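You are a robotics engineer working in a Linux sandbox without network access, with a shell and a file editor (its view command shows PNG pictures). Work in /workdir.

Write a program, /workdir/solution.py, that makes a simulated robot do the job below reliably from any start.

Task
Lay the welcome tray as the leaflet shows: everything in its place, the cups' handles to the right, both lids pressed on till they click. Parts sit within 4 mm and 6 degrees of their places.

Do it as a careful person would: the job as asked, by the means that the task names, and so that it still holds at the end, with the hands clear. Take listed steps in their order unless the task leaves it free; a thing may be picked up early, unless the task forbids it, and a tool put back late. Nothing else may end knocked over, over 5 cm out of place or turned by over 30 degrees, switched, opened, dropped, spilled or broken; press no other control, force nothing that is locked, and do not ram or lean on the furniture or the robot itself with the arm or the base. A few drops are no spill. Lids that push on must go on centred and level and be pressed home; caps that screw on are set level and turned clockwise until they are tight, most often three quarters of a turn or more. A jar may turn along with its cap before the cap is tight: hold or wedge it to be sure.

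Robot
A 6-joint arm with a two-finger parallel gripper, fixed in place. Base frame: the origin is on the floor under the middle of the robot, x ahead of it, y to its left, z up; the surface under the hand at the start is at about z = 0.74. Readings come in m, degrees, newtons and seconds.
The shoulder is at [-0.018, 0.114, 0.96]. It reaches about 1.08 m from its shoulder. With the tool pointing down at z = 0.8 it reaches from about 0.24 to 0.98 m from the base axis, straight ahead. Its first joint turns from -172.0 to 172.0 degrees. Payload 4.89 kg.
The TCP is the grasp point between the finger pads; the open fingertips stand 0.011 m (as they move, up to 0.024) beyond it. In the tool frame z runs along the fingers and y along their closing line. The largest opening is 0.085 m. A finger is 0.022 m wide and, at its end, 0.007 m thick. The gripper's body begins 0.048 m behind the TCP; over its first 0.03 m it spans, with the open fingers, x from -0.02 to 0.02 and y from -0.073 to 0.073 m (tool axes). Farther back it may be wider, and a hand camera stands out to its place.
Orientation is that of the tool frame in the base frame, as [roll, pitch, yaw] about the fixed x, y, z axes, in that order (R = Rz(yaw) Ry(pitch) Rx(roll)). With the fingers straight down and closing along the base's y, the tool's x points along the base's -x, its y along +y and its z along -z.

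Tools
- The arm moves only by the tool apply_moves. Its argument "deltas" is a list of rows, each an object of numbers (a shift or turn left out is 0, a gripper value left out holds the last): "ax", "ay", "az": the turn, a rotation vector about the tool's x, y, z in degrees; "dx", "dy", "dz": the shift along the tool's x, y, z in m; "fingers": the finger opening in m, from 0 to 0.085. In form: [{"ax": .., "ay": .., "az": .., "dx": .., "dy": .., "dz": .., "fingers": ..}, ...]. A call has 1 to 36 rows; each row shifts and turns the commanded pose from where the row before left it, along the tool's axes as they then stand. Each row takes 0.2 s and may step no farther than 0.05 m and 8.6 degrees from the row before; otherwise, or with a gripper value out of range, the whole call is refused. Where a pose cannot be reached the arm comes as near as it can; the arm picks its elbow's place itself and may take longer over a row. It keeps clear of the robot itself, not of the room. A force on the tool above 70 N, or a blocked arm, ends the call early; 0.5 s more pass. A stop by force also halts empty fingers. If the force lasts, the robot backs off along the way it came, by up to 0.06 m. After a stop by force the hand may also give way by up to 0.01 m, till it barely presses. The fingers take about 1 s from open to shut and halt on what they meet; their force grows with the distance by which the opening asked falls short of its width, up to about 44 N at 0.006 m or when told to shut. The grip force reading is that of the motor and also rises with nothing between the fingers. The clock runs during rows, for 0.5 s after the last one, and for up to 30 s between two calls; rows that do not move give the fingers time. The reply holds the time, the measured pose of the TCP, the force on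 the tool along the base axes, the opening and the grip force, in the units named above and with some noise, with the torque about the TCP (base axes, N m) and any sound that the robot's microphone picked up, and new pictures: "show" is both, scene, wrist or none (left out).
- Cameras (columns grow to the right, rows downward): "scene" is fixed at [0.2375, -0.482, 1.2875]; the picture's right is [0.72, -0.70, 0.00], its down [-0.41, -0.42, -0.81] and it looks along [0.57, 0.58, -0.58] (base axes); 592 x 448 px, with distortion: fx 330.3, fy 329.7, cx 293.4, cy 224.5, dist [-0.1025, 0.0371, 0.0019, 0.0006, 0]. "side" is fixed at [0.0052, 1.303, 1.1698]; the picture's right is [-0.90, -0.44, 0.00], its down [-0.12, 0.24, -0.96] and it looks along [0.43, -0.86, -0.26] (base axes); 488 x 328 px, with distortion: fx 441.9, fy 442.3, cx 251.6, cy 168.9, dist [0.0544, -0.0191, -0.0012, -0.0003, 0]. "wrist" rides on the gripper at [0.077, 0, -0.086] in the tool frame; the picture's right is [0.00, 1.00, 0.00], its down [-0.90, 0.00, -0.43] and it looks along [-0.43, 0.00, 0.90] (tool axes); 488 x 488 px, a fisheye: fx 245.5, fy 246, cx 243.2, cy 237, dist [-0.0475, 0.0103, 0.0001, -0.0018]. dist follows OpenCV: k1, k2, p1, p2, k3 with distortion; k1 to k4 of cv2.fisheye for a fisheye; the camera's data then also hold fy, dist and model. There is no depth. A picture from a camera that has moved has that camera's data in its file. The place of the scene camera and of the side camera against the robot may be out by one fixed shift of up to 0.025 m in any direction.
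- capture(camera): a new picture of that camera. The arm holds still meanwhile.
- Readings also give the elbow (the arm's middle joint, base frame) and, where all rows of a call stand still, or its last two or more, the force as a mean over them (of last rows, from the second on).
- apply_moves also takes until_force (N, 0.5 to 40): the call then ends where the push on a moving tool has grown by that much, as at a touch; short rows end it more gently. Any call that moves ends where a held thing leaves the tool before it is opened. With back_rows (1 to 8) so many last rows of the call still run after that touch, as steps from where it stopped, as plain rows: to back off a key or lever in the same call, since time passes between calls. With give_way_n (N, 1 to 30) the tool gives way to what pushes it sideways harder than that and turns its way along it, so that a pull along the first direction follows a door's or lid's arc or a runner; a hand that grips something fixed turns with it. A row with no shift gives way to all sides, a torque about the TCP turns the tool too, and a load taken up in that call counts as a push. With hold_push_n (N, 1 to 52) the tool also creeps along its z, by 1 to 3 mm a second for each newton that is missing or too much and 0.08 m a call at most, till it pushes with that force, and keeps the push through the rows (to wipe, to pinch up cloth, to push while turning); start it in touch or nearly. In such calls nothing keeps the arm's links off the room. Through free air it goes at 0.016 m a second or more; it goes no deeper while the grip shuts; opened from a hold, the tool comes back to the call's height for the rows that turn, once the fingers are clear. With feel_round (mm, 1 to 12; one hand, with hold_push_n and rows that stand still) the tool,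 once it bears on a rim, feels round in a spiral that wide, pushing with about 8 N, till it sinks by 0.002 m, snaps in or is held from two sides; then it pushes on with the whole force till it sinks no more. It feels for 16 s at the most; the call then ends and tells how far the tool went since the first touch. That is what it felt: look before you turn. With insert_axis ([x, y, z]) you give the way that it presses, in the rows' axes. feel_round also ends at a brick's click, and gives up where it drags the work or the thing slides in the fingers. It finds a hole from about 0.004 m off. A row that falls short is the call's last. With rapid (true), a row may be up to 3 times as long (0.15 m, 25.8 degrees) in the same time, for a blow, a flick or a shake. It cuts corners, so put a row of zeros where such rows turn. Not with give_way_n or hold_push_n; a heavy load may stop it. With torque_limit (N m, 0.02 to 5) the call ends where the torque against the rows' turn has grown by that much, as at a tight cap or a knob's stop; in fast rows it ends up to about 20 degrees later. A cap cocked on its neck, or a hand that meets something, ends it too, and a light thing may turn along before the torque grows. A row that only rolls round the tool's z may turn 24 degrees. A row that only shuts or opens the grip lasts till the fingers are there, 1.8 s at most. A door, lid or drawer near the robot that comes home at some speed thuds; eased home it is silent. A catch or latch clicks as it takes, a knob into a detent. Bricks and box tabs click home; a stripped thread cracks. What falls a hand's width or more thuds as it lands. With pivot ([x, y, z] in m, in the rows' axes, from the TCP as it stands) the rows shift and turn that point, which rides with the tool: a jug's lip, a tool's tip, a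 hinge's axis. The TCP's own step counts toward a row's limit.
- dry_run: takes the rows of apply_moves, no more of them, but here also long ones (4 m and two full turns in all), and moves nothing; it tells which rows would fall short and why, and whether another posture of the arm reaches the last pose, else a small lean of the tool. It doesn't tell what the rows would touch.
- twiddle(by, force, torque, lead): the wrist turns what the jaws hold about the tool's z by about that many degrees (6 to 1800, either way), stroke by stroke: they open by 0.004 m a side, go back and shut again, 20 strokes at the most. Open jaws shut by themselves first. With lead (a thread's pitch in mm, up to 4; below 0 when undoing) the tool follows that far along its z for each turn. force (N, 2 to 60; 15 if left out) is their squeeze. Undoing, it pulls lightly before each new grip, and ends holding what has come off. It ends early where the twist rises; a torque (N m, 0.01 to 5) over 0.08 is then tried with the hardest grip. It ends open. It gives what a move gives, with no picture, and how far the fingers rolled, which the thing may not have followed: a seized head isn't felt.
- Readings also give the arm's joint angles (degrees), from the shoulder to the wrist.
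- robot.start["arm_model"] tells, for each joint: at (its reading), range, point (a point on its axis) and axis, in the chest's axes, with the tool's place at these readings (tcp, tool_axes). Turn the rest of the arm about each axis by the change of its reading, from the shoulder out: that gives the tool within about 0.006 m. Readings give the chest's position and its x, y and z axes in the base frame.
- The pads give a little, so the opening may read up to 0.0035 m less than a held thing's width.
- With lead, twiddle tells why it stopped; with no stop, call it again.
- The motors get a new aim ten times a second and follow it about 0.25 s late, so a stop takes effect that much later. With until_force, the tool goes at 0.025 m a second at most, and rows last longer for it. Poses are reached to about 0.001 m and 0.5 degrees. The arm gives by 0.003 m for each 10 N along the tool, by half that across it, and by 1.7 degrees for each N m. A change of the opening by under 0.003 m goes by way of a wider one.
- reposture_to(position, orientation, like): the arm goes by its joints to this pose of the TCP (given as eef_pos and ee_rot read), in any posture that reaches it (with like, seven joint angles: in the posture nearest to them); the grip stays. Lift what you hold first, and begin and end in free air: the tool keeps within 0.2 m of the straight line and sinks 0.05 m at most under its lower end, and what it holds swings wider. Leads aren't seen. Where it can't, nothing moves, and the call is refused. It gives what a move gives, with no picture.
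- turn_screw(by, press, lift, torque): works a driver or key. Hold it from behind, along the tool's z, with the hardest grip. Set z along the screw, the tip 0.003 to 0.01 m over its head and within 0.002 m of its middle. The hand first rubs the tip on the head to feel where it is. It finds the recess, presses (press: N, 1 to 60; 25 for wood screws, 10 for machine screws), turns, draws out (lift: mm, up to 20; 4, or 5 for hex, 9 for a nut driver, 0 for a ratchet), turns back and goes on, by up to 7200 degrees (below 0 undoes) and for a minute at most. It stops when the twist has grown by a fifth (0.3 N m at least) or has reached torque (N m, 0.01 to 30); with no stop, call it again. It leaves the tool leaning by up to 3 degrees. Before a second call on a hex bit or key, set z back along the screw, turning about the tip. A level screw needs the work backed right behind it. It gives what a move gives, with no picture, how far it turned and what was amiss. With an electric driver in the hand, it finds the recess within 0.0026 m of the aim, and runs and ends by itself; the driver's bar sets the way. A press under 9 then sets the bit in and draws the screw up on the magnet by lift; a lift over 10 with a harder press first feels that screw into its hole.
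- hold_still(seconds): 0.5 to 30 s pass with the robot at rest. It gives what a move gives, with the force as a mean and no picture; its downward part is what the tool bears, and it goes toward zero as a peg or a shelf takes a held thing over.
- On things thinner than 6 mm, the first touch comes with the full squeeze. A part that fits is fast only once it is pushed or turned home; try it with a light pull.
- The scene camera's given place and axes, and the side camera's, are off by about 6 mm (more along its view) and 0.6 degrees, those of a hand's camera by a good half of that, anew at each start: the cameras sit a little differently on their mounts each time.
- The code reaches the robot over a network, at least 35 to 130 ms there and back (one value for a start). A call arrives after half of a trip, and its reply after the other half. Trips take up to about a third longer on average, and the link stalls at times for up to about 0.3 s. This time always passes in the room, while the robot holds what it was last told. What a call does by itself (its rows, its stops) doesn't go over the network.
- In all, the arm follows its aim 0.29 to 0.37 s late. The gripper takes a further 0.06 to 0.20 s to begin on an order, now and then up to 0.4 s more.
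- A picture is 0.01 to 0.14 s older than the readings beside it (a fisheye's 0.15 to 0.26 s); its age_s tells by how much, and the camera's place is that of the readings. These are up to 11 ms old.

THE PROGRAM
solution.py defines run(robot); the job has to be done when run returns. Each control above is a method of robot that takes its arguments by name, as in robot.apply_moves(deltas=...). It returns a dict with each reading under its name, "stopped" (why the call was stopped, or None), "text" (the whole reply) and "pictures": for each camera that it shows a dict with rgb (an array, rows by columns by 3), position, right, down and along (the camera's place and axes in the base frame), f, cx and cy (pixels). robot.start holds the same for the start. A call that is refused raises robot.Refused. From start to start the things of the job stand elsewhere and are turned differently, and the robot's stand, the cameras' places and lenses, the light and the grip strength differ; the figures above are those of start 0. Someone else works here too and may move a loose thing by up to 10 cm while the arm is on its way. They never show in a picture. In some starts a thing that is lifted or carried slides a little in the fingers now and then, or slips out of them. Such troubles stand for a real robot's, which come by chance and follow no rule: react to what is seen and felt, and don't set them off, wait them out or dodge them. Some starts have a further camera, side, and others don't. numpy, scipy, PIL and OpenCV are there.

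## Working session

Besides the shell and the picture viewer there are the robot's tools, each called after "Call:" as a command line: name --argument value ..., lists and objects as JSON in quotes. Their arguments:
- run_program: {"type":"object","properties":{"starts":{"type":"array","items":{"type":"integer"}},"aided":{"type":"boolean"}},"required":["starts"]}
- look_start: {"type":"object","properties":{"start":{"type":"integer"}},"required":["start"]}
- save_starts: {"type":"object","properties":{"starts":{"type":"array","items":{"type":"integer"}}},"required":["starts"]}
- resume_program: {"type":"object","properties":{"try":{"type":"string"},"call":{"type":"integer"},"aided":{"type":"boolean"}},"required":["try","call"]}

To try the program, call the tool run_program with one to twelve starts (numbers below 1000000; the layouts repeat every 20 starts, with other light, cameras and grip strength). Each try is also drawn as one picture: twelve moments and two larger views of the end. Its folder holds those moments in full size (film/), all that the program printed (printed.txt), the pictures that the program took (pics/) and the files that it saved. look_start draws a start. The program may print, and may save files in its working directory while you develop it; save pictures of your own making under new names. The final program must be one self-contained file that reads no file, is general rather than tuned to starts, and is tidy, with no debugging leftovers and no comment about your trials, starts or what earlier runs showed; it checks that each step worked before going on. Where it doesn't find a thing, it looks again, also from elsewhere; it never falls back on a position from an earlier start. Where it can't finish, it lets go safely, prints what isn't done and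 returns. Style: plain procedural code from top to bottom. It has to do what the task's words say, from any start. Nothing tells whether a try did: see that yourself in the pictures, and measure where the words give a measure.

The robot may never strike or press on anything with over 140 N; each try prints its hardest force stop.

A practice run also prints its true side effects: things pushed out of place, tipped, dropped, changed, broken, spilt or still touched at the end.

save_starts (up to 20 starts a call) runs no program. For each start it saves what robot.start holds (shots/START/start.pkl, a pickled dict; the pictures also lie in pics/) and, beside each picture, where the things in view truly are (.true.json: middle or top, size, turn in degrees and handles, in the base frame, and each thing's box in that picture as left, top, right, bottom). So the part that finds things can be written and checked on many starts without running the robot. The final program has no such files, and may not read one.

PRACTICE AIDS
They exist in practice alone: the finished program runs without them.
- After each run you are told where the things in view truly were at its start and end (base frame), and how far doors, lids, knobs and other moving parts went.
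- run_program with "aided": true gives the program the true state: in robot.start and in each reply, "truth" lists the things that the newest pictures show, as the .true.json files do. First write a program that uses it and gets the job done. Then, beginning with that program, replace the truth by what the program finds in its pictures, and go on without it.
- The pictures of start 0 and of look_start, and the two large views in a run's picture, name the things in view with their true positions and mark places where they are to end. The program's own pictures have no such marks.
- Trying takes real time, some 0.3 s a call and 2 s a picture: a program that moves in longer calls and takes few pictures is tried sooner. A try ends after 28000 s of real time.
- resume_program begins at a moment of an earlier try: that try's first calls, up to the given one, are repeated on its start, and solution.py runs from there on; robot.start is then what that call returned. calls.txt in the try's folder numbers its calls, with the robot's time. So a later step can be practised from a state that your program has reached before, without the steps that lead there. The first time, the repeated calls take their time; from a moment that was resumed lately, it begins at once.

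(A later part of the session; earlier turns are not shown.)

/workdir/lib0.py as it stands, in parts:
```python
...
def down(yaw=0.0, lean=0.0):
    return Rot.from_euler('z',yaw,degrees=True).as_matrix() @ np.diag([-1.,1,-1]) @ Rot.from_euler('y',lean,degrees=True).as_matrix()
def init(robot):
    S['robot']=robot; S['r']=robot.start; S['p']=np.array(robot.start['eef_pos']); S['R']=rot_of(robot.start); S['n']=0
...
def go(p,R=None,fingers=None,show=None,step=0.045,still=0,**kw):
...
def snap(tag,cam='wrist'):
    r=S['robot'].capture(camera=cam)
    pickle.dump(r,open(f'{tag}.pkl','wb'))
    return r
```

View /workdir/v/a.png

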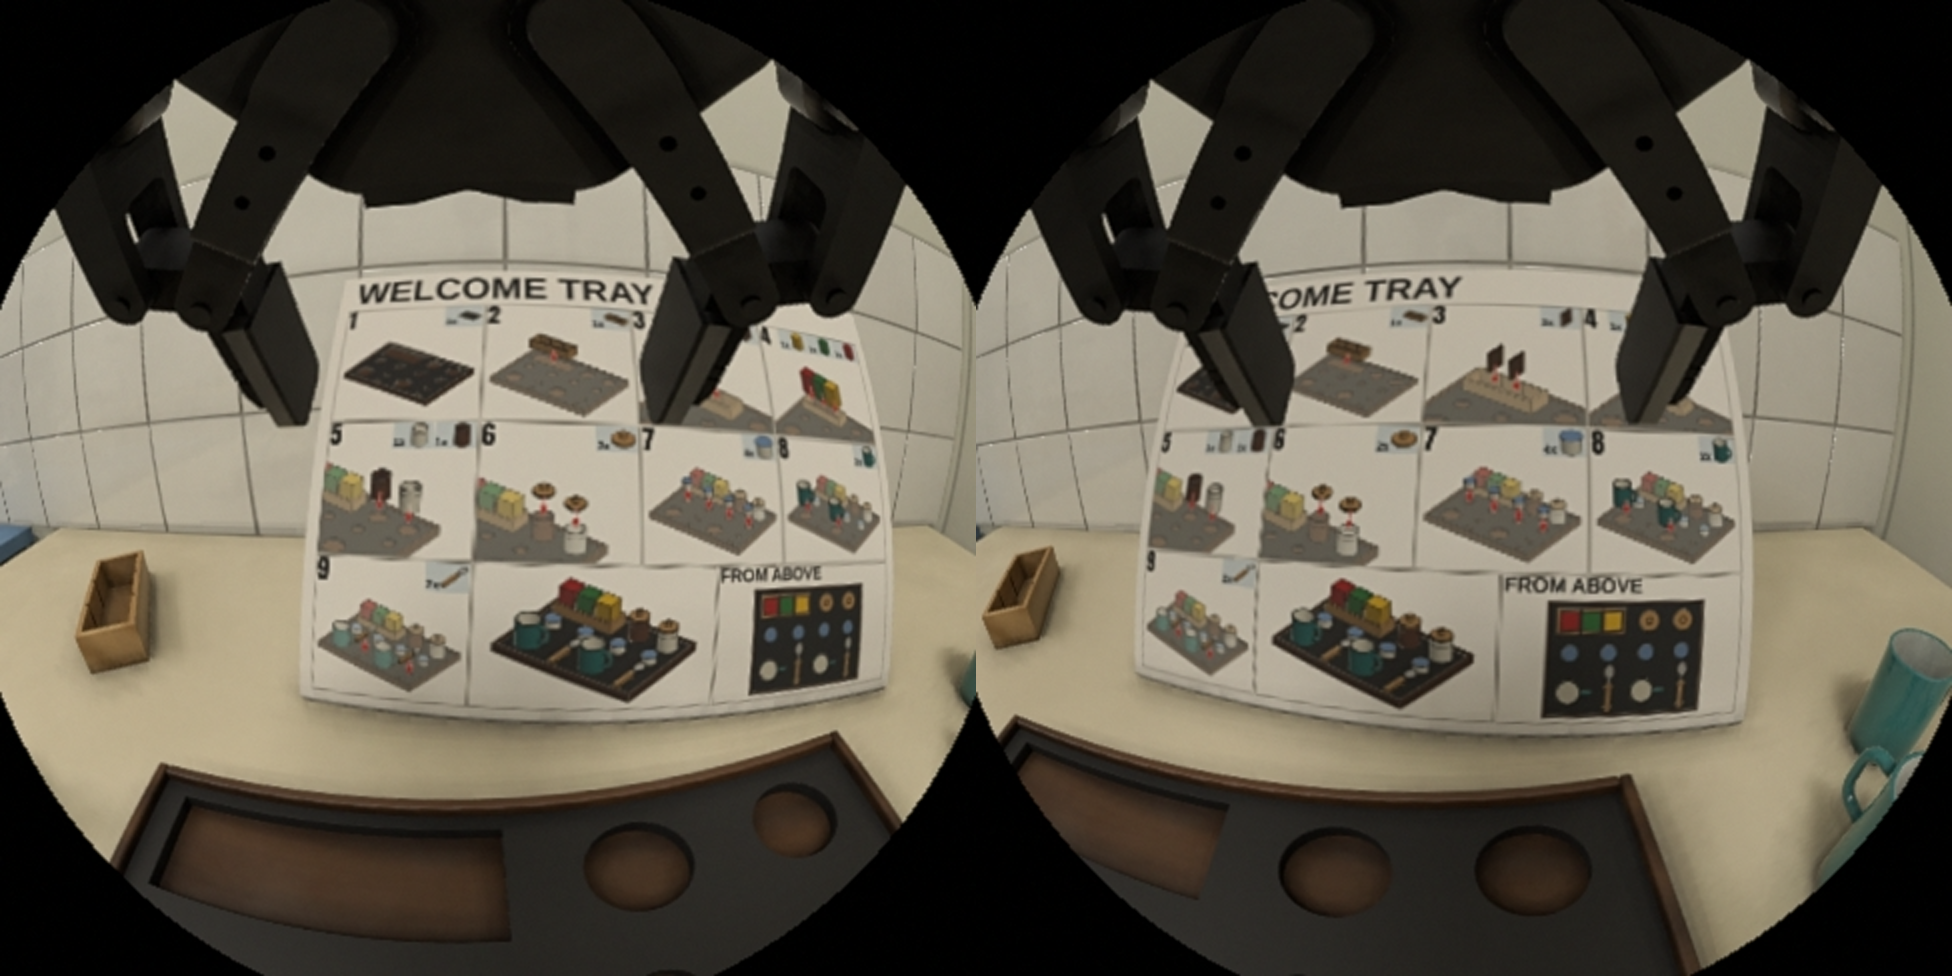

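View /workdir/v/b.png

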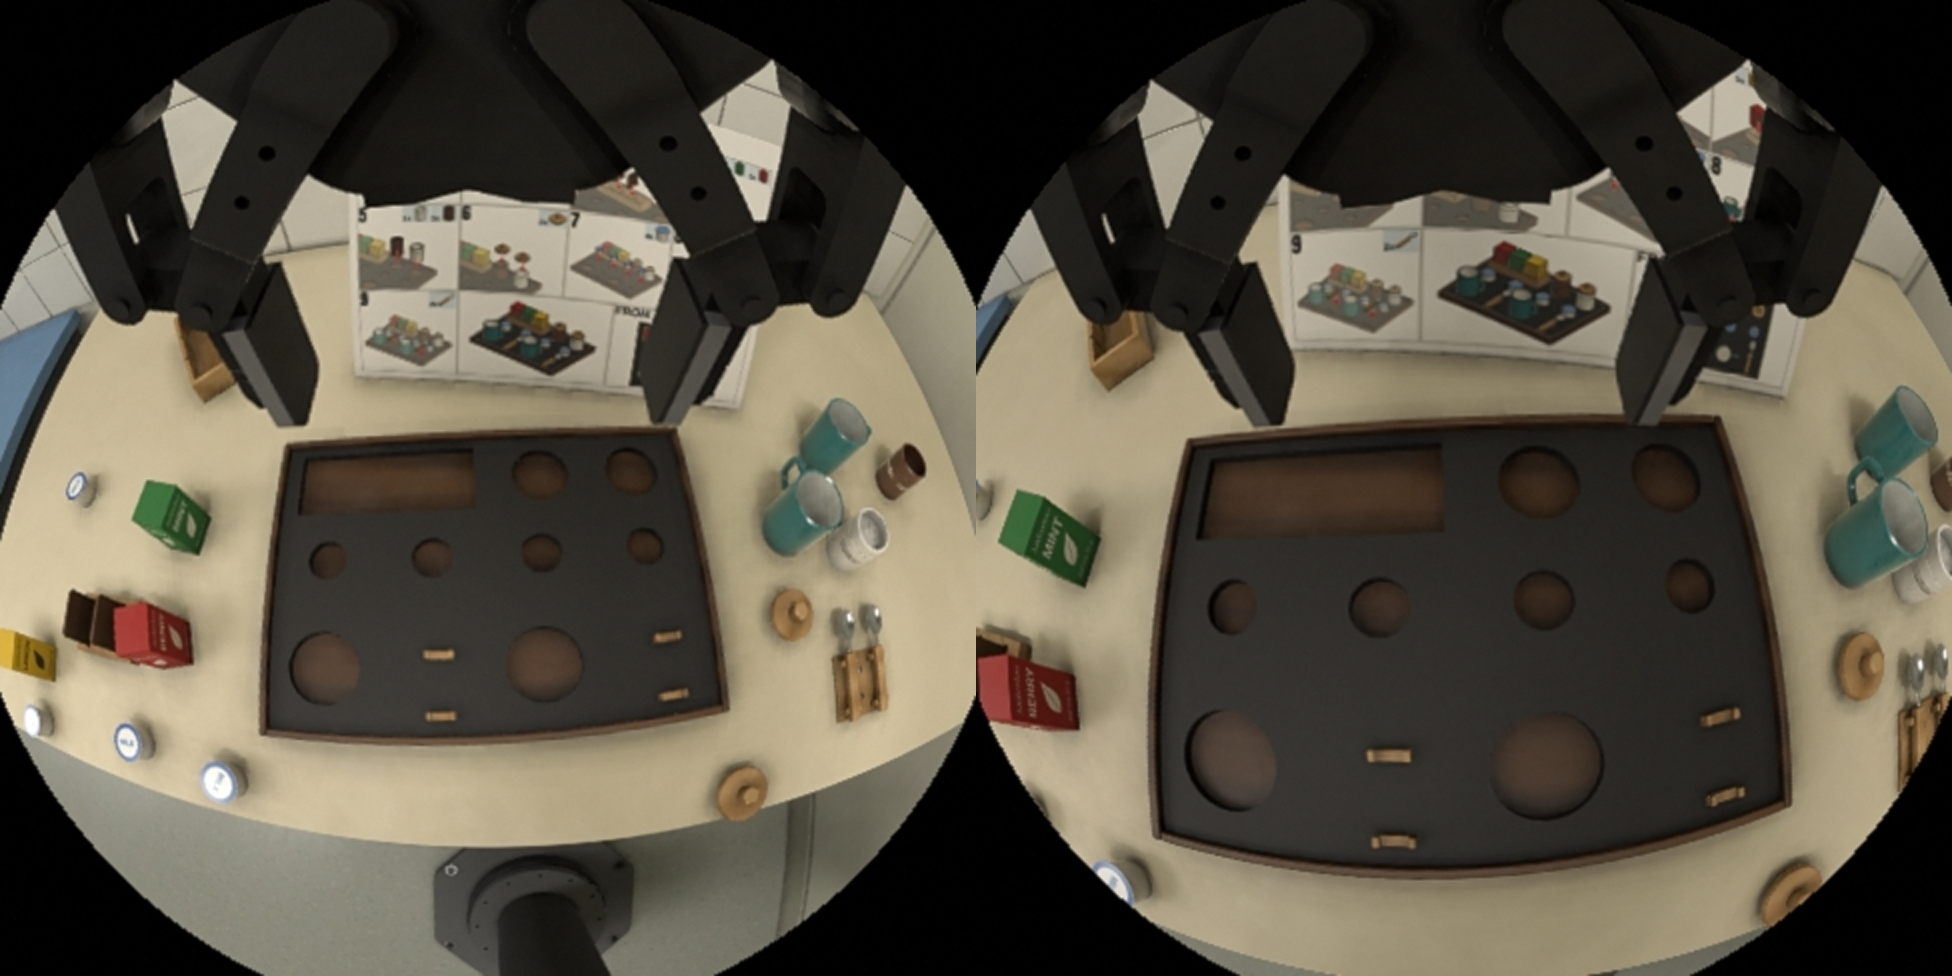

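View /workdir/v/c.png

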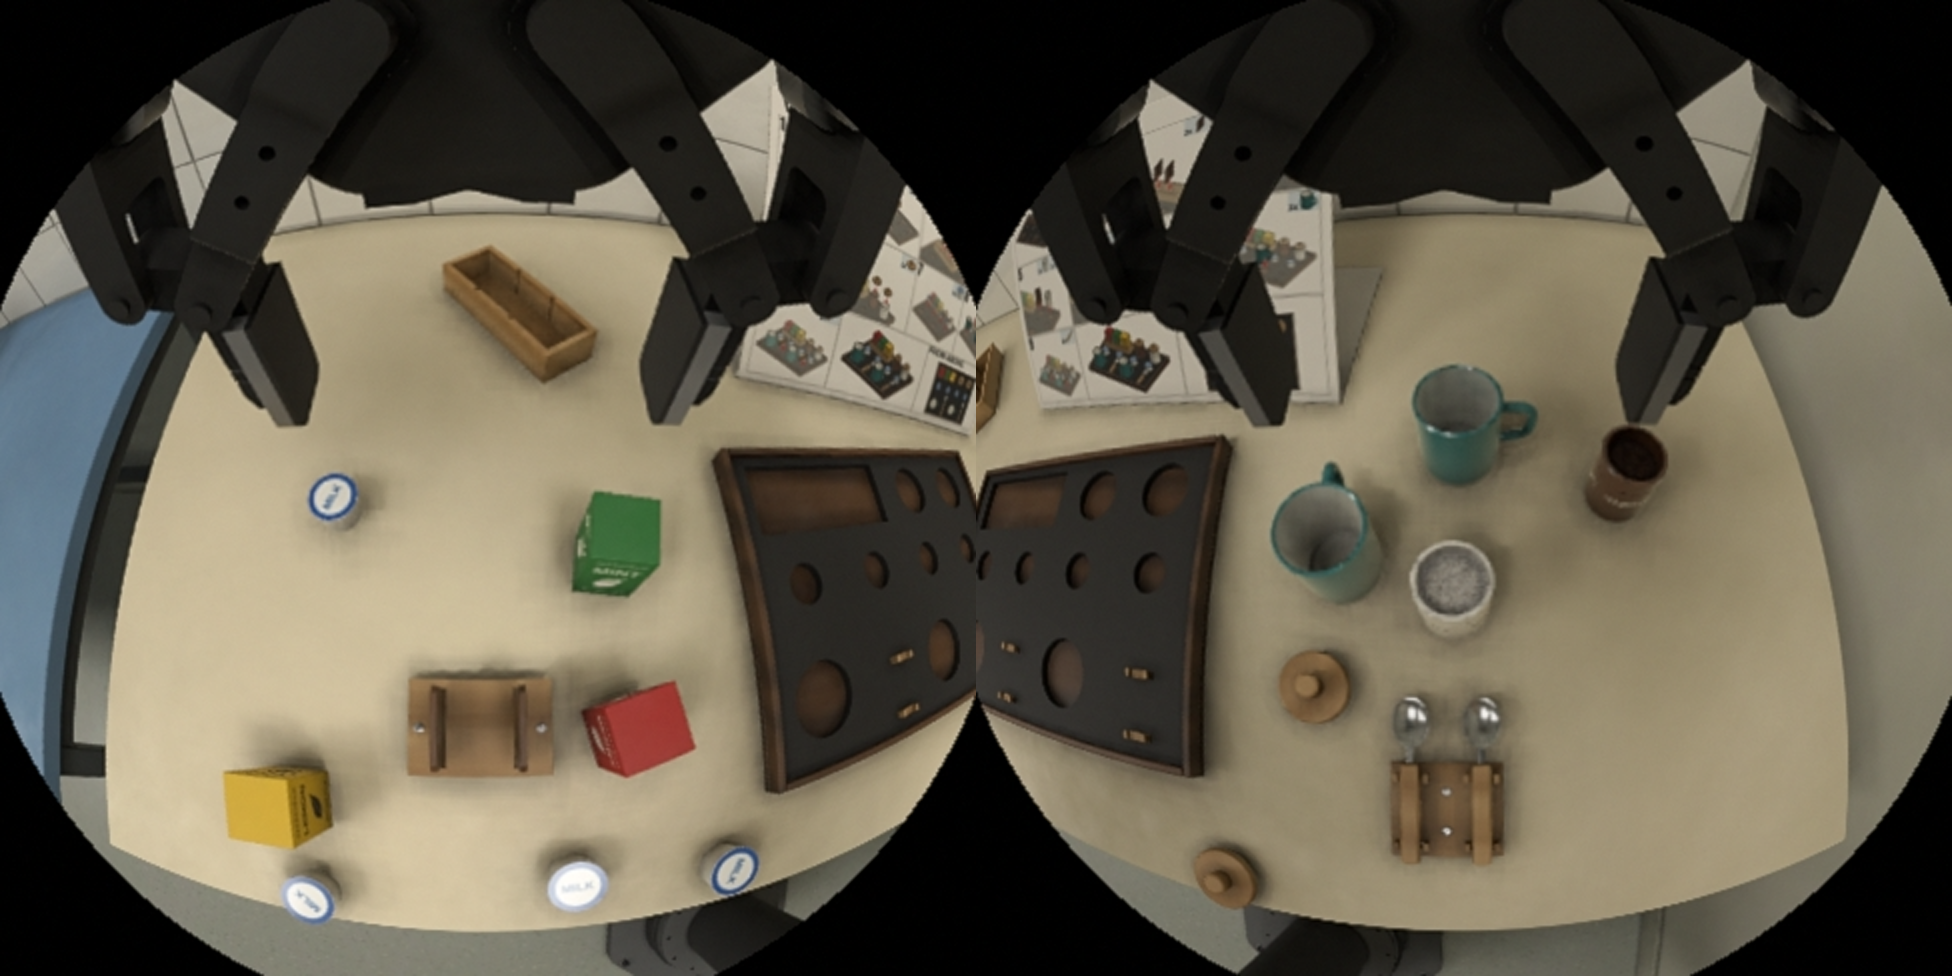

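```bash
cd /workdir; cat > geo.py <<'EOF'
import numpy as np, cv2, pickle
def axes(c): return np.array([c['right'],c['down'],c['along']],float)
def project(c,P):
    P=np.asarray(P,float); q=(P-c['position'])@axes(c).T
    d=c['dist']
    if c['model']=='fisheye':
        r=np.hypot(q[...,0],q[...,1])+1e-12; t=np.arctan2(r,q[...,2]); t2=t*t
        s=t*(1+t2*(d[0]+t2*(d[1]+t2*(d[2]+t2*d[3]))))/r
        x,y=q[...,0]*s,q[...,1]*s
    else:
        a,b=q[...,0]/q[...,2],q[...,1]/q[...,2]; r2=a*a+b*b
        k=1+r2*(d[0]+r2*(d[1]+r2*d[4]))
        x=a*k+2*d[2]*a*b+d[3]*(r2+2*a*a); y=b*k+d[2]*(r2+2*b*b)+2*d[3]*a*b
    return np.stack([c['cx']+c['f']*x,c['cy']+c['fy']*y],-1)
def rays(c,uv):
    uv=np.asarray(uv,float); x=(uv[...,0]-c['cx'])/c['f']; y=(uv[...,1]-c['cy'])/c['fy']; d=c['dist']
    if c['model']=='fisheye':
        r=np.hypot(x,y)+1e-12; t=r.copy()
        for _ in range(10):
            t2=t*t; t=r/(1+t2*(d[0]+t2*(d[1]+t2*(d[2]+t2*d[3]))))
        v=np.stack([x/r*np.sin(t),y/r*np.sin(t),np.cos(t)],-1)
    else:
        u=cv2.undistortPoints(np.stack([x,y],-1).reshape(-1,1,2),np.eye(3),np.array(d,float)).reshape(uv.shape)
        v=np.concatenate([u,np.ones(u.shape[:-1]+(1,))],-1); v/=np.linalg.norm(v,axis=-1,keepdims=True)
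    return v@axes(c)
def onz(c,uv,z):
    v=rays(c,uv); return c['position']+v*((z-c['position'][2])/v[...,2])[...,None]
def tri(obs):
    A=np.zeros((3,3));b=np.zeros(3)
    for c,uv in obs:
        v=rays(c,np.array([uv],float))[0]; M=np.eye(3)-np.outer(v,v); A+=M;b+=M@c['position']
    return np.linalg.solve(A,b)
def plane(c,o,u,v,w,h,res):
    a=(np.arange(int(w/res))-w/res/2+.5)*res; b=(np.arange(int(h/res))-h/res/2+.5)*res
    P=np.array(o)+a[None,:,None]*np.array(u)+b[:,None,None]*np.array(v)
    m=project(c,P).astype(np.float32)
    return cv2.remap(np.ascontiguousarray(c['rgb'][:,:,::-1]),m[...,0],m[...,1],cv2.INTER_CUBIC)
def top(c,x,y,z,w,h,res,yaw=0):
    cs,sn=np.cos(np.radians(yaw)),np.sin(np.radians(yaw))
    return plane(c,[x,y,z],[sn,-cs,0],[-cs,-sn,0],w,h,res)
def L(p,cam='wrist'): return pickle.load(open(p,'rb'))['pictures'][cam]
EOF
python3 -c "
from geo import *
d='runs/003_start0/'
a,b=L(d+'leaf1.pkl'),L(d+'leaf2.pkl')
f=lambda u,v:(487-((u%976)-.5)/2,487-(v-.5)/2)
for p,q in [((301,694),(1136,673)),((888,688),(1743,722)),((477,563),(1258,556)),((490,315),(1301,324))]:
    print(tri([(a,f(*p)),(b,f(*q))]))
for n in ['left','right','tray_lo']:
    r=pickle.load(open(d+n+'.pkl','rb')); print(n,[(t['name'],t['centre'],t['size']) for t in r['truth']])
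"
```

```text
[0.80643706 0.24148572 0.74409812]
[ 0.76488096 -0.17306207  0.74727089]
[0.83705437 0.12687439 0.82981764]
[0.93417721 0.11920085 0.96997291]
left [('walnut tray', [0.59, 0.099, 0.753], [0.38, 0.27, 0.027]), ('tea rack', [0.873, 0.454, 0.758], [0.158, 0.058, 0.036]), ('divider', [0.519, 0.509, 0.771], [0.004, 0.05, 0.054]), ('divider', [0.519, 0.461, 0.771], [0.004, 0.05, 0.054]), ('red tea pack', [0.514, 0.394, 0.776], [0.042, 0.042, 0.072]), ('green tea pack', [0.63, 0.399, 0.776], [0.042, 0.042, 0.072]), ('yellow tea pack', [0.461, 0.606, 0.776], [0.042, 0.042, 0.072]), ('brown coffee canister', [0.686, -0.397, 0.77], [0.048, 0.048, 0.06]), ('white sugar canister', [0.603, -0.275, 0.77], [0.048, 0.048, 0.06]), ('teal cup', [0.644, -0.197, 0.776], [0.087, 0.059, 0.072]), ('wood-handled spoon', [0.482, -0.248, 0.754], [0.024, 0.114, 0.009]), ('teal cup', [0.721, -0.292, 0.776], [0.087, 0.059, 0.072]), ('wood-handled spoon', [0.482, -0.292, 0.754], [0.024, 0.114, 0.009]), ('milk portion', [0.41, 0.426, 0.754], [0.037, 0.037, 0.028]), ('milk portion', [0.398, 0.319, 0.754], [0.037, 0.037, 0.028]), ('milk portion', [0.389, 0.595, 0.754], [0.037, 0.037, 0.028])]
right [('walnut tray', [0.59, 0.099, 0.753], [0.38, 0.27, 0.027]), ('tea rack', [0.873, 0.454, 0.758], [0.158, 0.058, 0.036]), ('divider', [0.519, 0.509, 0.771], [0.004, 0.05, 0.054]), ('divider', [0.519, 0.461, 0.771], [0.004, 0.05, 0.054]), ('red tea pack', [0.514, 0.394, 0.776], [0.042, 0.042, 0.072]), ('green tea pack', [0.63, 0.399, 0.776], [0.042, 0.042, 0.072]), ('yellow tea pack', [0.461, 0.606, 0.776], [0.042, 0.042, 0.072]), ('brown coffee canister', [0.686, -0.397, 0.77], [0.048, 0.048, 0.06]), ('white sugar canister', [0.603, -0.275, 0.77], [0.048, 0.048, 0.06]), ('teal cup', [0.644, -0.197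, 0.776], [0.087, 0.059, 0.072]), ('wood-handled spoon', [0.482, -0.248, 0.754], [0.024, 0.114, 0.009]), ('teal cup', [0.721, -0.292, 0.776], [0.087, 0.059, 0.072]), ('wood-handled spoon', [0.482, -0.292, 0.754], [0.024, 0.114, 0.009]), ('milk portion', [0.41, 0.426, 0.754], [0.037, 0.037, 0.028]), ('milk portion', [0.398, 0.319, 0.754], [0.037, 0.037, 0.028]), ('milk portion', [0.389, 0.595, 0.754], [0.037, 0.037, 0.028])]
tray_lo [('walnut tray', [0.59, 0.099, 0.753], [0.38, 0.27, 0.027]), ('tea rack', [0.873, 0.454, 0.758], [0.158, 0.058, 0.036]), ('divider', [0.519, 0.509, 0.771], [0.004, 0.05, 0.054]), ('divider', [0.519, 0.461, 0.771], [0.004, 0.05, 0.054]), ('red tea pack', [0.514, 0.394, 0.776], [0.042, 0.042, 0.072]), ('green tea pack', [0.63, 0.399, 0.776], [0.042, 0.042, 0.072]), ('yellow tea pack', [0.461, 0.606, 0.776], [0.042, 0.042, 0.072]), ('brown coffee canister', [0.686, -0.397, 0.77], [0.048, 0.048, 0.06]), ('white sugar canister', [0.603, -0.275, 0.77], [0.048, 0.048, 0.06]), ('teal cup', [0.644, -0.197, 0.776], [0.087, 0.059, 0.072]), ('wood-handled spoon', [0.482, -0.248, 0.754], [0.024, 0.114, 0.009]), ('teal cup', [0.721, -0.292, 0.776], [0.087, 0.059, 0.072]), ('wood-handled spoon', [0.482, -0.292, 0.754], [0.024, 0.114, 0.009]), ('milk portion', [0.41, 0.426, 0.754], [0.037, 0.037, 0.028]), ('milk portion', [0.398, 0.319, 0.754], [0.037, 0.037, 0.028]), ('milk portion', [0.389, 0.595, 0.754], [0.037, 0.037, 0.028])]
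```

```bash
cd /workdir; cat lib0.py > solution.py; cat >> solution.py <<'EOF'
CAM=np.array([0.077,0,-0.086])
def camto(c,yaw,lean,tag):
    R=down(yaw,lean); p=np.array(c)-R@CAM
    go(p,R,still=2); snap(tag)
def run(robot):
    init(robot)
    go([0.55,0.1,1.08],down(0))
    bl=np.array([0.806,0.2415,0.744]); u=np.array([-0.0997,-0.995,0]); h=np.array([0.995,-0.0997,0]); v=h*0.57+np.array([0,0,0.82]); n=-h*0.82+np.array([0,0,0.57])
    for i,(a,b) in enumerate([(0.16,0.24),(0.27,0.24),(0.36,0.24),(0.36,0.15),(0.26,0.15),(0.16,0.15),(0.06,0.15),(0.06,0.07),(0.2,0.07),(0.35,0.07)]):
        camto(bl+a*u+b*v+n*0.125,-5.7,-38,f'lf{i}')
    go([0.6,0.1,1.05],down(0))
    for i,(x,y,z,yaw,lean) in enumerate([(0.55,0.1,1.08,0,0),(0.58,0.15,1.06,90,0),(0.58,0.05,1.06,-90,0),(0.6,0.1,1.06,150,10),(0.55,0.1,1.04,0,20),
                                    (0.66,0.2,0.91,0,0),(0.66,0.0,0.91,0,0),(0.5,0.0,0.91,0,0),(0.5,0.2,0.91,0,0),(0.43,0.14,0.85,0,-20),(0.5,0.06,0.86,90,-20),(0.5,0.2,0.86,-90,-20)]):
        camto([x,y,z],yaw,lean,f'tr{i}')
    go([0.6,0.2,1.0],down(0))
    go([0.7,0.45,1.0],down(0))
    for i,(x,y,z,yaw,lean) in enumerate([(0.873,0.454,0.91,35,0),(0.873,0.454,0.91,125,0),(0.82,0.53,0.90,-55,0),(0.76,0.375,0.90,35,0)]):
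        camto([x,y,z],yaw,lean,f'rk{i}')
    go([0.6,0.45,1.0],down(0))
    for i,(x,y,z,yaw,lean) in enumerate([(0.519,0.485,0.935,0,0),(0.519,0.6,0.935,-90,0),(0.40,0.485,0.90,0,-20),(0.33,0.42,0.86,0,-35)]):
        camto([x,y,z],yaw,lean,f'dv{i}')
    go([0.5,0.3,1.0],down(0))
    go([0.5,-0.2,1.0],down(0))
    for i,(x,y,z,yaw,lean) in enumerate([(0.482,-0.27,0.90,0,0),(0.47,-0.38,0.87,90,-20),(0.33,-0.24,0.85,0,-35),(0.62,-0.25,0.95,0,0),(0.68,-0.33,0.95,0,0),(0.52,-0.33,0.87,0,-35)]):
        camto([x,y,z],yaw,lean,f'sp{i}')
EOF
sed -i "s/    print('go'.*/    if np.linalg.norm(np.array(r['eef_pos'])-p)>0.003: print('OFF',p,r['eef_pos'])/" solution.py
```

```text
(no output)
```

Call:
run_program --starts '[0]'

```text
start 0: the program ran to its end; ended at 95 s after 79 calls; force stops 1, the hardest at 70 N; side effects: none; picture: runs/004_start0/film.png
truly, at the start (base frame, m): walnut tray middle [0.59, 0.099, 0.753], turned -87.0 degrees; tea rack middle [0.873, 0.454, 0.758], turned -145.0 degrees; divider middle [0.519, 0.509, 0.771], turned -90.0 degrees; divider middle [0.519, 0.461, 0.771], turned -90.0 degrees; red tea pack middle [0.514, 0.394, 0.776], turned -165.0 degrees; green tea pack middle [0.63, 0.399, 0.776], turned 171.0 degrees; yellow tea pack middle [0.461, 0.606, 0.776], turned -176.0 degrees; brown coffee canister middle [0.686, -0.397, 0.77], turned 34.0 degrees; white sugar canister middle [0.603, -0.275, 0.77], turned -20.0 degrees; teal cup middle [0.644, -0.197, 0.776], turned 2.0 degrees; wood-handled spoon middle [0.482, -0.248, 0.754], turned -90.0 degrees; teal cup middle [0.721, -0.292, 0.776], turned -87.0 degrees; wood-handled spoon middle [0.482, -0.292, 0.754], turned -90.0 degrees; milk portion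 middle [0.41, 0.426, 0.754], turned -85.0 degrees; milk portion middle [0.398, 0.319, 0.754], turned 155.0 degrees; milk portion middle [0.389, 0.595, 0.754], turned 52.0 degrees
truly, at the end (base frame, m): walnut tray middle [0.59, 0.099, 0.753], turned -87.0 degrees; tea rack middle [0.873, 0.454, 0.758], turned -145.0 degrees; divider middle [0.519, 0.509, 0.771], turned -90.0 degrees; divider middle [0.519, 0.461, 0.771], turned -90.0 degrees; red tea pack middle [0.514, 0.394, 0.776], turned -165.0 degrees; green tea pack middle [0.63, 0.399, 0.776], turned 171.0 degrees; yellow tea pack middle [0.461, 0.606, 0.776], turned -176.0 degrees; brown coffee canister middle [0.686, -0.397, 0.77], turned 34.0 degrees; white sugar canister middle [0.603, -0.275, 0.77], turned -20.0 degrees; teal cup middle [0.644, -0.197, 0.776], turned 2.0 degrees; wood-handled spoon middle [0.482, -0.248, 0.754], turned -90.0 degrees; teal cup middle [0.712, -0.274, 0.776], turned -41.0 degrees; wood-handled spoon middle [0.482, -0.292, 0.754], turned -90.0 degrees; milk portion middle [0.41, 0.426, 0.754], turned -85.0 degrees; milk portion middle [0.398, 0.319, 0.754], turned 155.0 degrees; milk portion middle [0.389, 0.595, 0.754], turned 52.0 degrees
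OFF [0.54726212 0.13044823 0.96193562] [0.5552, 0.091, 0.9644]
OFF [0.5929426  0.1        0.93285088] [0.555, 0.0891, 0.9645]
OFF [0.737 0.2   0.824] [0.3907, -0.0118, 0.891]
OFF [0.737 0.    0.824] [0.391, 0.096, 0.888]
OFF [0.577 0.    0.824] [0.5186, 0.0937, 0.8593]
OFF [0.577 0.2   0.824] [0.5206, -0.1079, 0.865]
OFF [0.53177006 0.14       0.79552199] [0.5587, -0.0475, 0.8262]
OFF [0.5        0.16177006 0.80552199] [0.5923, -0.0683, 0.829]
OFF [0.5        0.09822994 0.80552199] [0.5908, -0.0345, 0.8279]
OFF [0.6 0.2 1. ] [0.7141, -0.1454, 1.0032]
OFF [0.7  0.45 1.  ] [0.8606, -0.2353, 0.9724]
OFF [0.93607471 0.49816539 0.824     ] [0.845, -0.3636, 0.881]
OFF [0.82883461 0.51707471 0.824     ] [0.8535, -0.3483, 0.8782]
OFF [0.86416539 0.46692529 0.814     ] [0.826, -0.293, 0.8733]
OFF [0.82307471 0.41916539 0.814     ] [0.8442, -0.2769, 0.8695]
OFF [0.6  0.45 1.  ] [0.8612, -0.3154, 0.902]
OFF [0.596 0.485 0.849] [0.8158, -0.3486, 0.7579]
OFF [0.519 0.523 0.849] [0.8464, -0.4135, 0.755]
OFF [0.50177006 0.485      0.84552199] [0.8447, -0.4142, 0.7557]
OFF [0.44240228 0.42       0.83371831] [0.845, -0.4143, 0.7555]
OFF [0.5 0.3 1. ] [0.8467, -0.4103, 0.7556]
OFF [ 0.5 -0.2  1. ] [0.8483, -0.4106, 0.7546]
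OFF [ 0.559 -0.27   0.814] [0.8556, -0.4131, 0.7485]
OFF [ 0.47       -0.27822994  0.81552199] [0.8554, -0.4117, 0.7479]
OFF [ 0.44240228 -0.24        0.82371831] [0.8367, -0.3858, 0.7498]
clock: 88.0
eef_pos: [0.8367, -0.3858, 0.7498]
ee_rot: [-161.5, 11.4, -162.0]
wrist_force: [-3.1, -4.6, 16.8]
wrist_torque: [0.43, 0.25, 0.11]
opening: 0.0816
grasp_force: 0.0
joint angles: [-34.6, 59.5, 0.0, 68.0, 148.9, 92.5, -51.2]
elbow: [0.3657, -0.2002, 1.1744]
joints allow a turn about the tool's z of: [220.0, -120.0]
chest position: [-0.0003, 0.0003, 0.9602]
chest axes: [[1.0, 0.0003, 0.0005], [-0.0003, 1.0, -0.0001], [-0.0005, 0.0001, 1.0]]
stops so far: 1, the hardest at 70 N
stopped in row 11: the force on the tool passed its limit at 70 N (the readings are from after the stop); the commanded pose is now the measured one
OFF [ 0.697 -0.25   0.864] [0.698, -0.2481, 0.8565]
OFF [ 0.757 -0.33   0.864] [0.7573, -0.328, 0.857]
OFF [ 0.63240228 -0.33        0.84371831] [0.6324, -0.3281, 0.8351]
```

```bash
cd /workdir; cat > lib0.py <<'EOF'
import numpy as np, cv2, pickle, time
from scipy.spatial.transform import Rotation as Rot
S={}
CAM=np.array([0.077,0,-0.086])
def rot_of(r): return Rot.from_euler('xyz', r['ee_rot'], degrees=True).as_matrix()
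def down(yaw=0.0, lean=0.0):
    return Rot.from_euler('z',yaw,degrees=True).as_matrix() @ np.diag([-1.,1,-1]) @ Rot.from_euler('y',lean,degrees=True).as_matrix()
def init(robot):
    S['robot']=robot; S['r']=robot.start; S['yaw']=0.;S['lean']=0.
def rel(p0,R0,p,R):
    d=R0.T@(p-p0); a=np.degrees(Rot.from_matrix(R0.T@R).as_rotvec())
    return dict(dx=float(d[0]),dy=float(d[1]),dz=float(d[2]),ax=float(a[0]),ay=float(a[1]),az=float(a[2]))
def go(p,yaw=None,lean=0.,fingers=None,show=None,step=0.045,still=0,verbose=False,**kw):
    p=np.array(p,float); yaw=S['yaw'] if yaw is None else yaw
    p0=np.array(S['r']['eef_pos']); R0=rot_of(S['r']); y0,l0=S['yaw'],S['lean']
    n=int(max(1,np.ceil(np.linalg.norm(p-p0)/step),np.ceil(np.hypot(yaw-y0,lean-l0)/7.5)))
    rows=[];pc,Rc=p0,R0
    for i in range(1,n+1):
        t=i/n; pn=p0+(p-p0)*t; Rn=down(y0+(yaw-y0)*t,l0+(lean-l0)*t)
        rows.append(rel(pc,Rc,pn,Rn)); pc,Rc=pn,Rn
    rows+=[{'dz':0.0} for _ in range(still)]
    if fingers is not None:
        for r in rows: r['fingers']=fingers
    while rows:
        k=dict(kw)
        if len(rows)<=36 and show: k['show']=show
        r=S['robot'].apply_moves(deltas=rows[:36],**k); rows=rows[36:]
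        if r['stopped']: break
    S['r']=r; S['yaw']=yaw; S['lean']=lean
    e=np.array(r['eef_pos'])-p
    if verbose: print('go',np.round(p,4),'err',np.round(e*1000,1),r['ee_rot'],'F',r['wrist_force'],'op',r['opening'],r['grasp_force'],'t',r['clock'],r['stopped'])
    if np.linalg.norm(e)>0.01 and not kw: print(r['text']); raise SystemError('off')
    return r
def snap(tag,cam='wrist'):
    r=S['robot'].capture(camera=cam)
    r['reading']={k:v for k,v in S['r'].items() if k!='pictures'}
    pickle.dump(r,open(f'{tag}.pkl','wb'))
    return r
def camto(c,yaw,lean,tag):
    R=down(yaw,lean); p=np.array(c)-R@CAM
    go(p,yaw,lean,still=2); snap(tag)
EOF
cat lib0.py > solution.py; cat >> solution.py <<'EOF'
def raw(rows,**kw):
    r=S['robot'].apply_moves(deltas=rows,**kw); S['r']=r
    print(len(rows),r['eef_pos'],r['ee_rot'],r['wrist_force'],r.get('mean force'),r['opening'],r['grasp_force'],r['clock'],r['stopped']); return r
def run(robot):
    init(robot)
    go([0.55,0.1,1.0],0,verbose=True)
    for i in range(3): raw([{'dz':0}])
    go([0.65,-0.1,0.95],60,verbose=True)
    for i in range(3): raw([{'dz':0}])
    go([0.55,0.1,1.0],0,still=2,verbose=True)
    for i in range(3): raw([{'dz':0}])
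    raw([{'dx':0.0003}]);raw([{'dx':0.0003}]);raw([{'dx':0.0003}]);raw([{'dz':0}])
    for i,(x,y,z,yaw,lean) in enumerate([(0.55,0.1,1.08,0,0),(0.58,0.15,1.06,90,0),(0.6,0.1,1.08,150,10),(0.58,0.05,1.06,-90,0),(0.55,0.1,1.04,0,20),
                                    (0.66,0.2,0.91,0,0),(0.66,0.0,0.91,0,0),(0.5,0.0,0.91,0,0),(0.5,0.2,0.91,0,0),(0.43,0.14,0.85,0,-20),(0.5,0.06,0.86,90,-20),(0.5,0.2,0.86,-90,-20)]):
        camto([x,y,z],yaw,lean,f'tr{i}')
    go([0.6,0.2,1.0],0)
    go([0.7,0.45,1.0],0)
    for i,(x,y,z,yaw,lean) in enumerate([(0.873,0.454,0.91,35,0),(0.873,0.454,0.91,125,0),(0.82,0.53,0.90,-55,0),(0.76,0.375,0.90,35,0)]):
        camto([x,y,z],yaw,lean,f'rk{i}')
    go([0.6,0.45,1.0],0)
    for i,(x,y,z,yaw,lean) in enumerate([(0.519,0.485,0.935,0,0),(0.519,0.6,0.935,-90,0),(0.40,0.485,0.90,0,-20),(0.33,0.42,0.86,0,-35)]):
        camto([x,y,z],yaw,lean,f'dv{i}')
    go([0.5,0.3,1.0],0)
    go([0.5,-0.2,1.0],0)
    for i,(x,y,z,yaw,lean) in enumerate([(0.482,-0.27,0.90,0,0),(0.47,-0.38,0.87,90,-20),(0.33,-0.24,0.85,0,-35),(0.62,-0.25,0.95,0,0),(0.68,-0.33,0.95,0,0),(0.52,-0.33,0.87,0,-35)]):
        camto([x,y,z],yaw,lean,f'sp{i}')
    go([0.5,-0.4,0.9],0)
    for op in [0.085,0.06,0.04,0.02,0.0]:
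        go([0.5,-0.42,0.79],0,fingers=op,still=5); snap(f'op{int(op*1000)}')
        r=go([0.5,-0.42,0.735],0,until_force=3,step=0.004,verbose=True)
        raw([{'dz':0}]*3)
        if op==0.0:
            print(r['text']); raw([{'dz':0.002}]); raw([{'dz':0}]*3); raw([{'dz':0.002}]); raw([{'dz':0}]*3);raw([{'dz':0}]*3)
        go([0.5,-0.42,0.79],0,verbose=True)
EOF
```

```text
(no output)
```

Call:
run_program --starts '[0]'

```text
start 0: the program crashed; ended at 70 s after 43 calls; force stops 0; side effects: none; picture: runs/005_start0/film.png
truly, at the start (base frame, m): walnut tray middle [0.59, 0.099, 0.753], turned -87.0 degrees; tea rack middle [0.873, 0.454, 0.758], turned -145.0 degrees; divider middle [0.519, 0.509, 0.771], turned -90.0 degrees; divider middle [0.519, 0.461, 0.771], turned -90.0 degrees; red tea pack middle [0.514, 0.394, 0.776], turned -165.0 degrees; green tea pack middle [0.63, 0.399, 0.776], turned 171.0 degrees; yellow tea pack middle [0.461, 0.606, 0.776], turned -176.0 degrees; brown coffee canister middle [0.686, -0.397, 0.77], turned 34.0 degrees; white sugar canister middle [0.603, -0.275, 0.77], turned -20.0 degrees; teal cup middle [0.644, -0.197, 0.776], turned 2.0 degrees; wood-handled spoon middle [0.482, -0.248, 0.754], turned -90.0 degrees; teal cup middle [0.721, -0.292, 0.776], turned -87.0 degrees; wood-handled spoon middle [0.482, -0.292, 0.754], turned -90.0 degrees; milk portion middle [0.41, 0.426, 0.754], turned -85.0 degrees; milk portion middle [0.398, 0.319, 0.754], turned 155.0 degrees; milk portion middle [0.389, 0.595, 0.754], turned 52.0 degrees
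truly, at the end (base frame, m): walnut tray middle [0.59, 0.099, 0.753], turned -87.0 degrees; tea rack middle [0.873, 0.454, 0.758], turned -145.0 degrees; divider middle [0.519, 0.509, 0.771], turned -90.0 degrees; divider middle [0.519, 0.461, 0.771], turned -90.0 degrees; red tea pack middle [0.514, 0.394, 0.776], turned -165.0 degrees; green tea pack middle [0.63, 0.399, 0.776], turned 171.0 degrees; yellow tea pack middle [0.461, 0.606, 0.776], turned -176.0 degrees; brown coffee canister middle [0.686, -0.397, 0.77], turned 34.0 degrees; white sugar canister middle [0.603, -0.275, 0.77], turned -20.0 degrees; teal cup middle [0.644, -0.197, 0.776], turned 2.0 degrees; wood-handled spoon middle [0.482, -0.248, 0.754], turned -90.0 degrees; teal cup middle [0.721, -0.292, 0.776], turned -87.0 degrees; wood-handled spoon middle [0.482, -0.292, 0.754], turned -90.0 degrees; milk portion middle [0.41, 0.426, 0.754], turned -85.0 degrees; milk portion middle [0.398, 0.319, 0.754], turned 155.0 degrees; milk portion middle [0.389, 0.595, 0.754], turned 52.0 degrees
one
go [ 0.65 -0.1   0.95] err [-1.  -0.6  0.7] [179.7, 0.2, -120.1] F [-0.1, 0.4, 0.2] op 0.0851 0.1 t 7.7 None
1 [0.6491, -0.1006, 0.9506] [179.8, 0.2, -120.2] [0.8, -0.1, -0.1] [-0.03, 0.27, -0.01] 0.0851 0.1 8.6 None
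1 [0.6491, -0.1006, 0.9506] [179.8, 0.2, -120.2] [-0.3, -0.1, 0.2] [0.05, 0.11, -0.24] 0.0851 0.1 9.6 None
1 [0.6491, -0.1006, 0.9506] [179.8, 0.2, -120.2] [0.1, 0.2, 0.5] [-0.31, 0.03, -0.13] 0.0851 0.0 10.6 None
go [0.55 0.1  1.  ] err [-0.4  0.4 -1.2] [-179.8, 0.0, -179.7] F [-1.1, 0.4, 0.8] op 0.0851 0.1 t 13.3 None
1 [0.5496, 0.1002, 0.9988] [-179.8, -0.1, -179.6] [-0.4, -0.3, 0.3] [0.01, 0.26, -0.05] 0.0851 0.0 14.3 None
1 [0.5496, 0.1003, 0.9988] [-179.8, 0.0, -179.6] [-0.6, 0.4, -0.5] [0.1, 0.02, 0.11] 0.0851 0.0 15.2 None
1 [0.5496, 0.1003, 0.9988] [-179.8, 0.0, -179.6] [0.0, 0.5, -0.8] [-0.39, 0.07, 0.15] 0.0851 0.0 16.2 None
1 [0.5496, 0.1002, 0.9988] [-179.8, 0.0, -179.6] [-0.2, 0.2, 0.2] None 0.0851 0.0 17.1 None
1 [0.5496, 0.1003, 0.9988] [-179.8, 0.0, -179.6] [-0.3, -0.6, -0.1] None 0.0851 0.0 18.1 None
1 [0.5496, 0.1003, 0.9988] [-179.8, 0.0, -179.6] [0.3, 0.5, 0.5] None 0.0851 0.1 19.1 None
1 [0.5496, 0.1002, 0.9988] [-179.8, 0.0, -179.6] [-0.6, 0.1, 0.1] [0.08, -0.19, 0.25] 0.0851 0.1 20.1 None
clock: 69.5
eef_pos: [0.8305, 0.4774, 0.9023]
ee_rot: [179.8, 0.1, -160.5]
wrist_force: [-1.6, 0.5, 0.8]
wrist_torque: [0.0, 0.0, -0.05]
opening: 0.0851
grasp_force: 0.1
joint angles: [23.2, 76.0, 0.0, 2.1, 78.2, 89.8, 3.7]
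elbow: [0.437, 0.1696, 1.0636]
out of reach, approached as far as the arm can: row 4 (row 4: joint 3 at its end (1 is at the shoulder); short by 0.005 m and 1.0 degrees)
joints allow a turn about the tool's z of: [170.0, -170.0]
chest position: [-0.0001, -0.0002, 0.96]
chest axes: [[1.0, 0.0, 0.0], [0.0, 1.0, 0.0], [0.0, 0.0, 1.0]]
Traceback (most recent call last):
  File "solution.py", line 60, in run
    camto([x,y,z],yaw,lean,f'rk{i}')
    ~~~~~^^^^^^^^^^^^^^^^^^^^^^^^^^^
  File "solution.py", line 41, in camto
    go(p,yaw,lean,still=2); snap(tag)
    ~~^^^^^^^^^^^^^^^^^^^^
  File "solution.py", line 32, in go
    if np.linalg.norm(e)>0.01 and not kw: print(r['text']); raise SystemError('off')
                                                            ^^^^^^^^^^^^^^^^^^^^^^^^
SystemError: off
```

View /workdir/v/a.png

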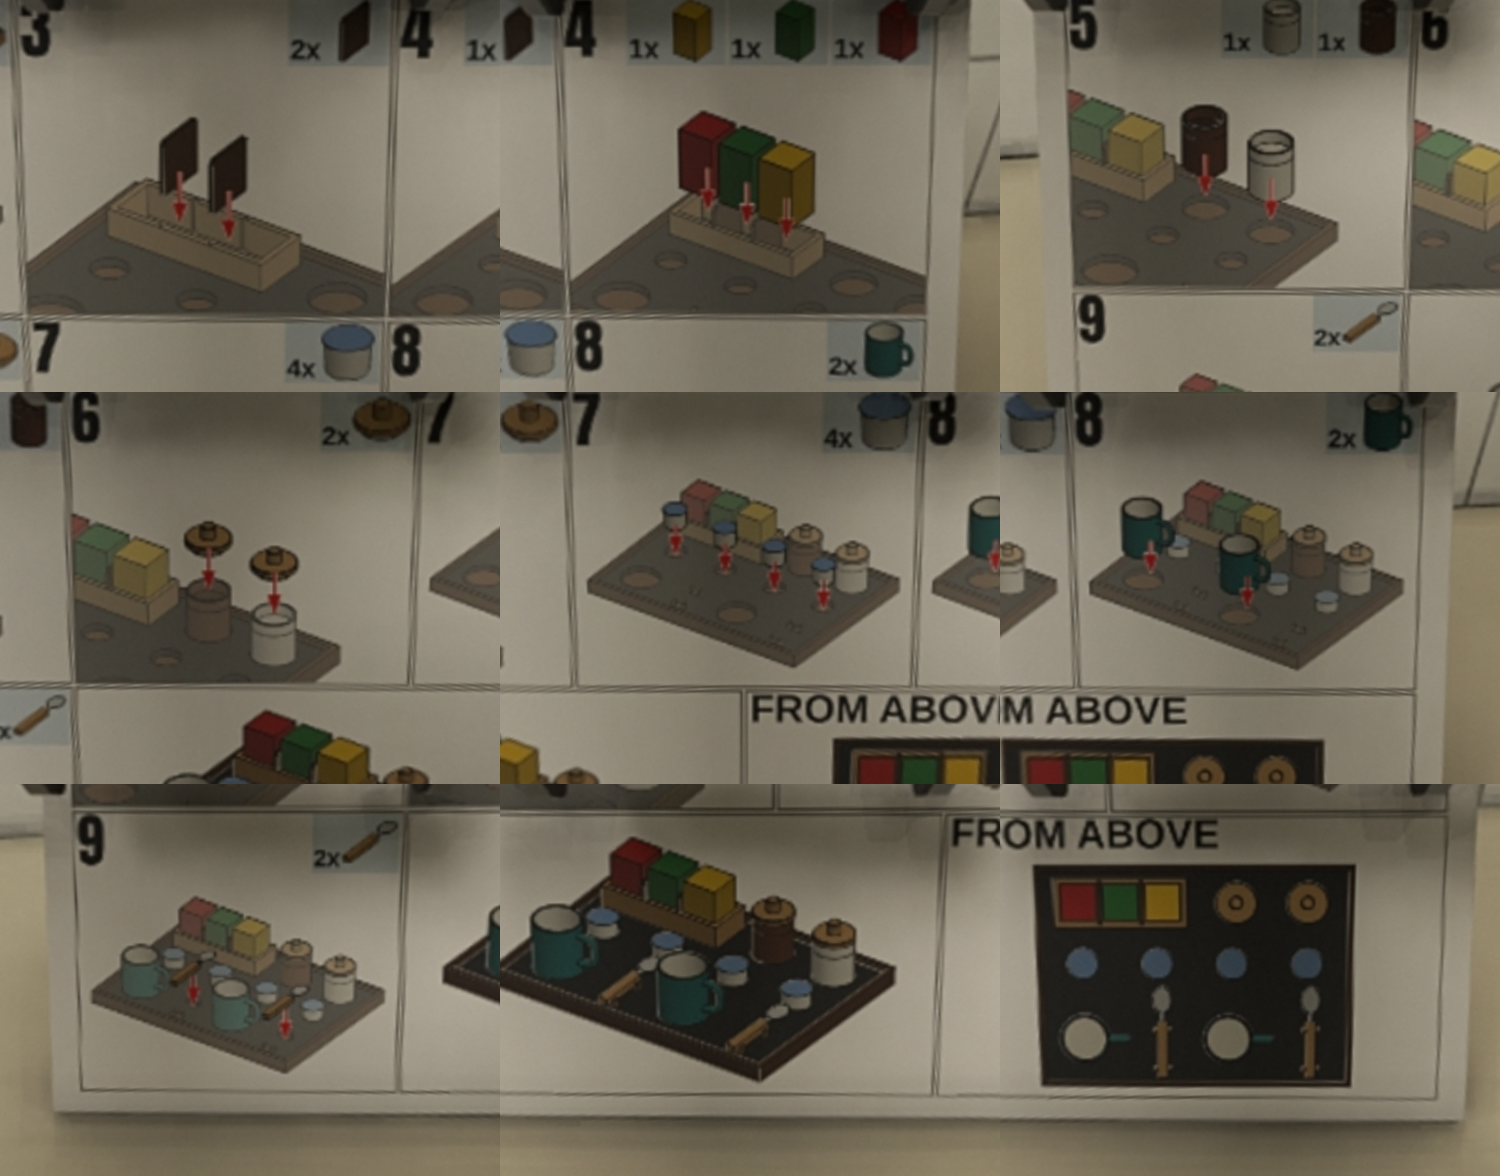

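```bash
cd /workdir; cat lib0.py > solution.py; cat >> solution.py <<'EOF'
def raw(rows,**kw):
    r=S['robot'].apply_moves(deltas=rows,**kw); S['r']=r
    print(len(rows),r['eef_pos'],r['ee_rot'],r['wrist_force'],r.get('mean force'),r['opening'],r['grasp_force'],r['clock'],r['stopped']); return r
def run(robot):
    init(robot)
    go([0.6,0.1,0.9],0,still=2,verbose=True)
    p0=np.array(S['r']['eef_pos'])
    for k in ['dx','dy','dz']:
        out=[];c=0
        for d in [0.0004]*7+[-0.0004]*10+[0.0004]*3:
            r=robot.apply_moves(deltas=[{k:d}]); S['r']=r; c+=d
            out.append(f"{c*1000:.1f}:"+','.join(f'{x:.1f}' for x in (np.array(r['eef_pos'])-p0)*1000))
        print(k,' '.join(out),r['ee_rot'])
    go([0.7,0.45,0.95],0)
    for i,(x,y,z,yaw,lean) in enumerate([(0.76,0.38,0.90,35,-10),(0.81,0.45,0.90,-40,-15),(0.86,0.38,0.90,110,-10),(0.81,0.415,0.90,35,-20)]):
        camto([x,y,z],yaw,lean,f'rk{i}')
    go([0.6,0.45,1.0],0)
    for i,(x,y,z,yaw,lean) in enumerate([(0.519,0.485,0.935,0,0),(0.519,0.6,0.935,-90,0),(0.40,0.485,0.90,0,-20),(0.30,0.42,0.86,0,-35)]):
        camto([x,y,z],yaw,lean,f'dv{i}')
    go([0.5,0.3,1.0],0)
    go([0.5,-0.2,1.0],0)
    for i,(x,y,z,yaw,lean) in enumerate([(0.482,-0.27,0.90,0,0),(0.47,-0.38,0.87,90,-20),(0.33,-0.24,0.85,0,-35),(0.62,-0.25,0.95,0,0),(0.68,-0.33,0.95,0,0),(0.52,-0.36,0.88,0,-35)]):
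        camto([x,y,z],yaw,lean,f'sp{i}')
    go([0.5,-0.42,0.9],0)
    for op in [0.085,0.06,0.04,0.02,0.0]:
        go([0.5,-0.42,0.79],0,fingers=op,still=5); snap(f'op{int(op*1000)}')
        r=go([0.5,-0.42,0.735],0,until_force=3,step=0.004,verbose=True)
        raw([{'dz':0}]*3)
        if op==0.0:
            print(r['text']); raw([{'dz':0.002}]); raw([{'dz':0}]*3); raw([{'dz':0.002}]); raw([{'dz':0}]*3);raw([{'dz':0}]*3)
        go([0.5,-0.42,0.79],0,verbose=True)
EOF
```

```text
(no output)
```

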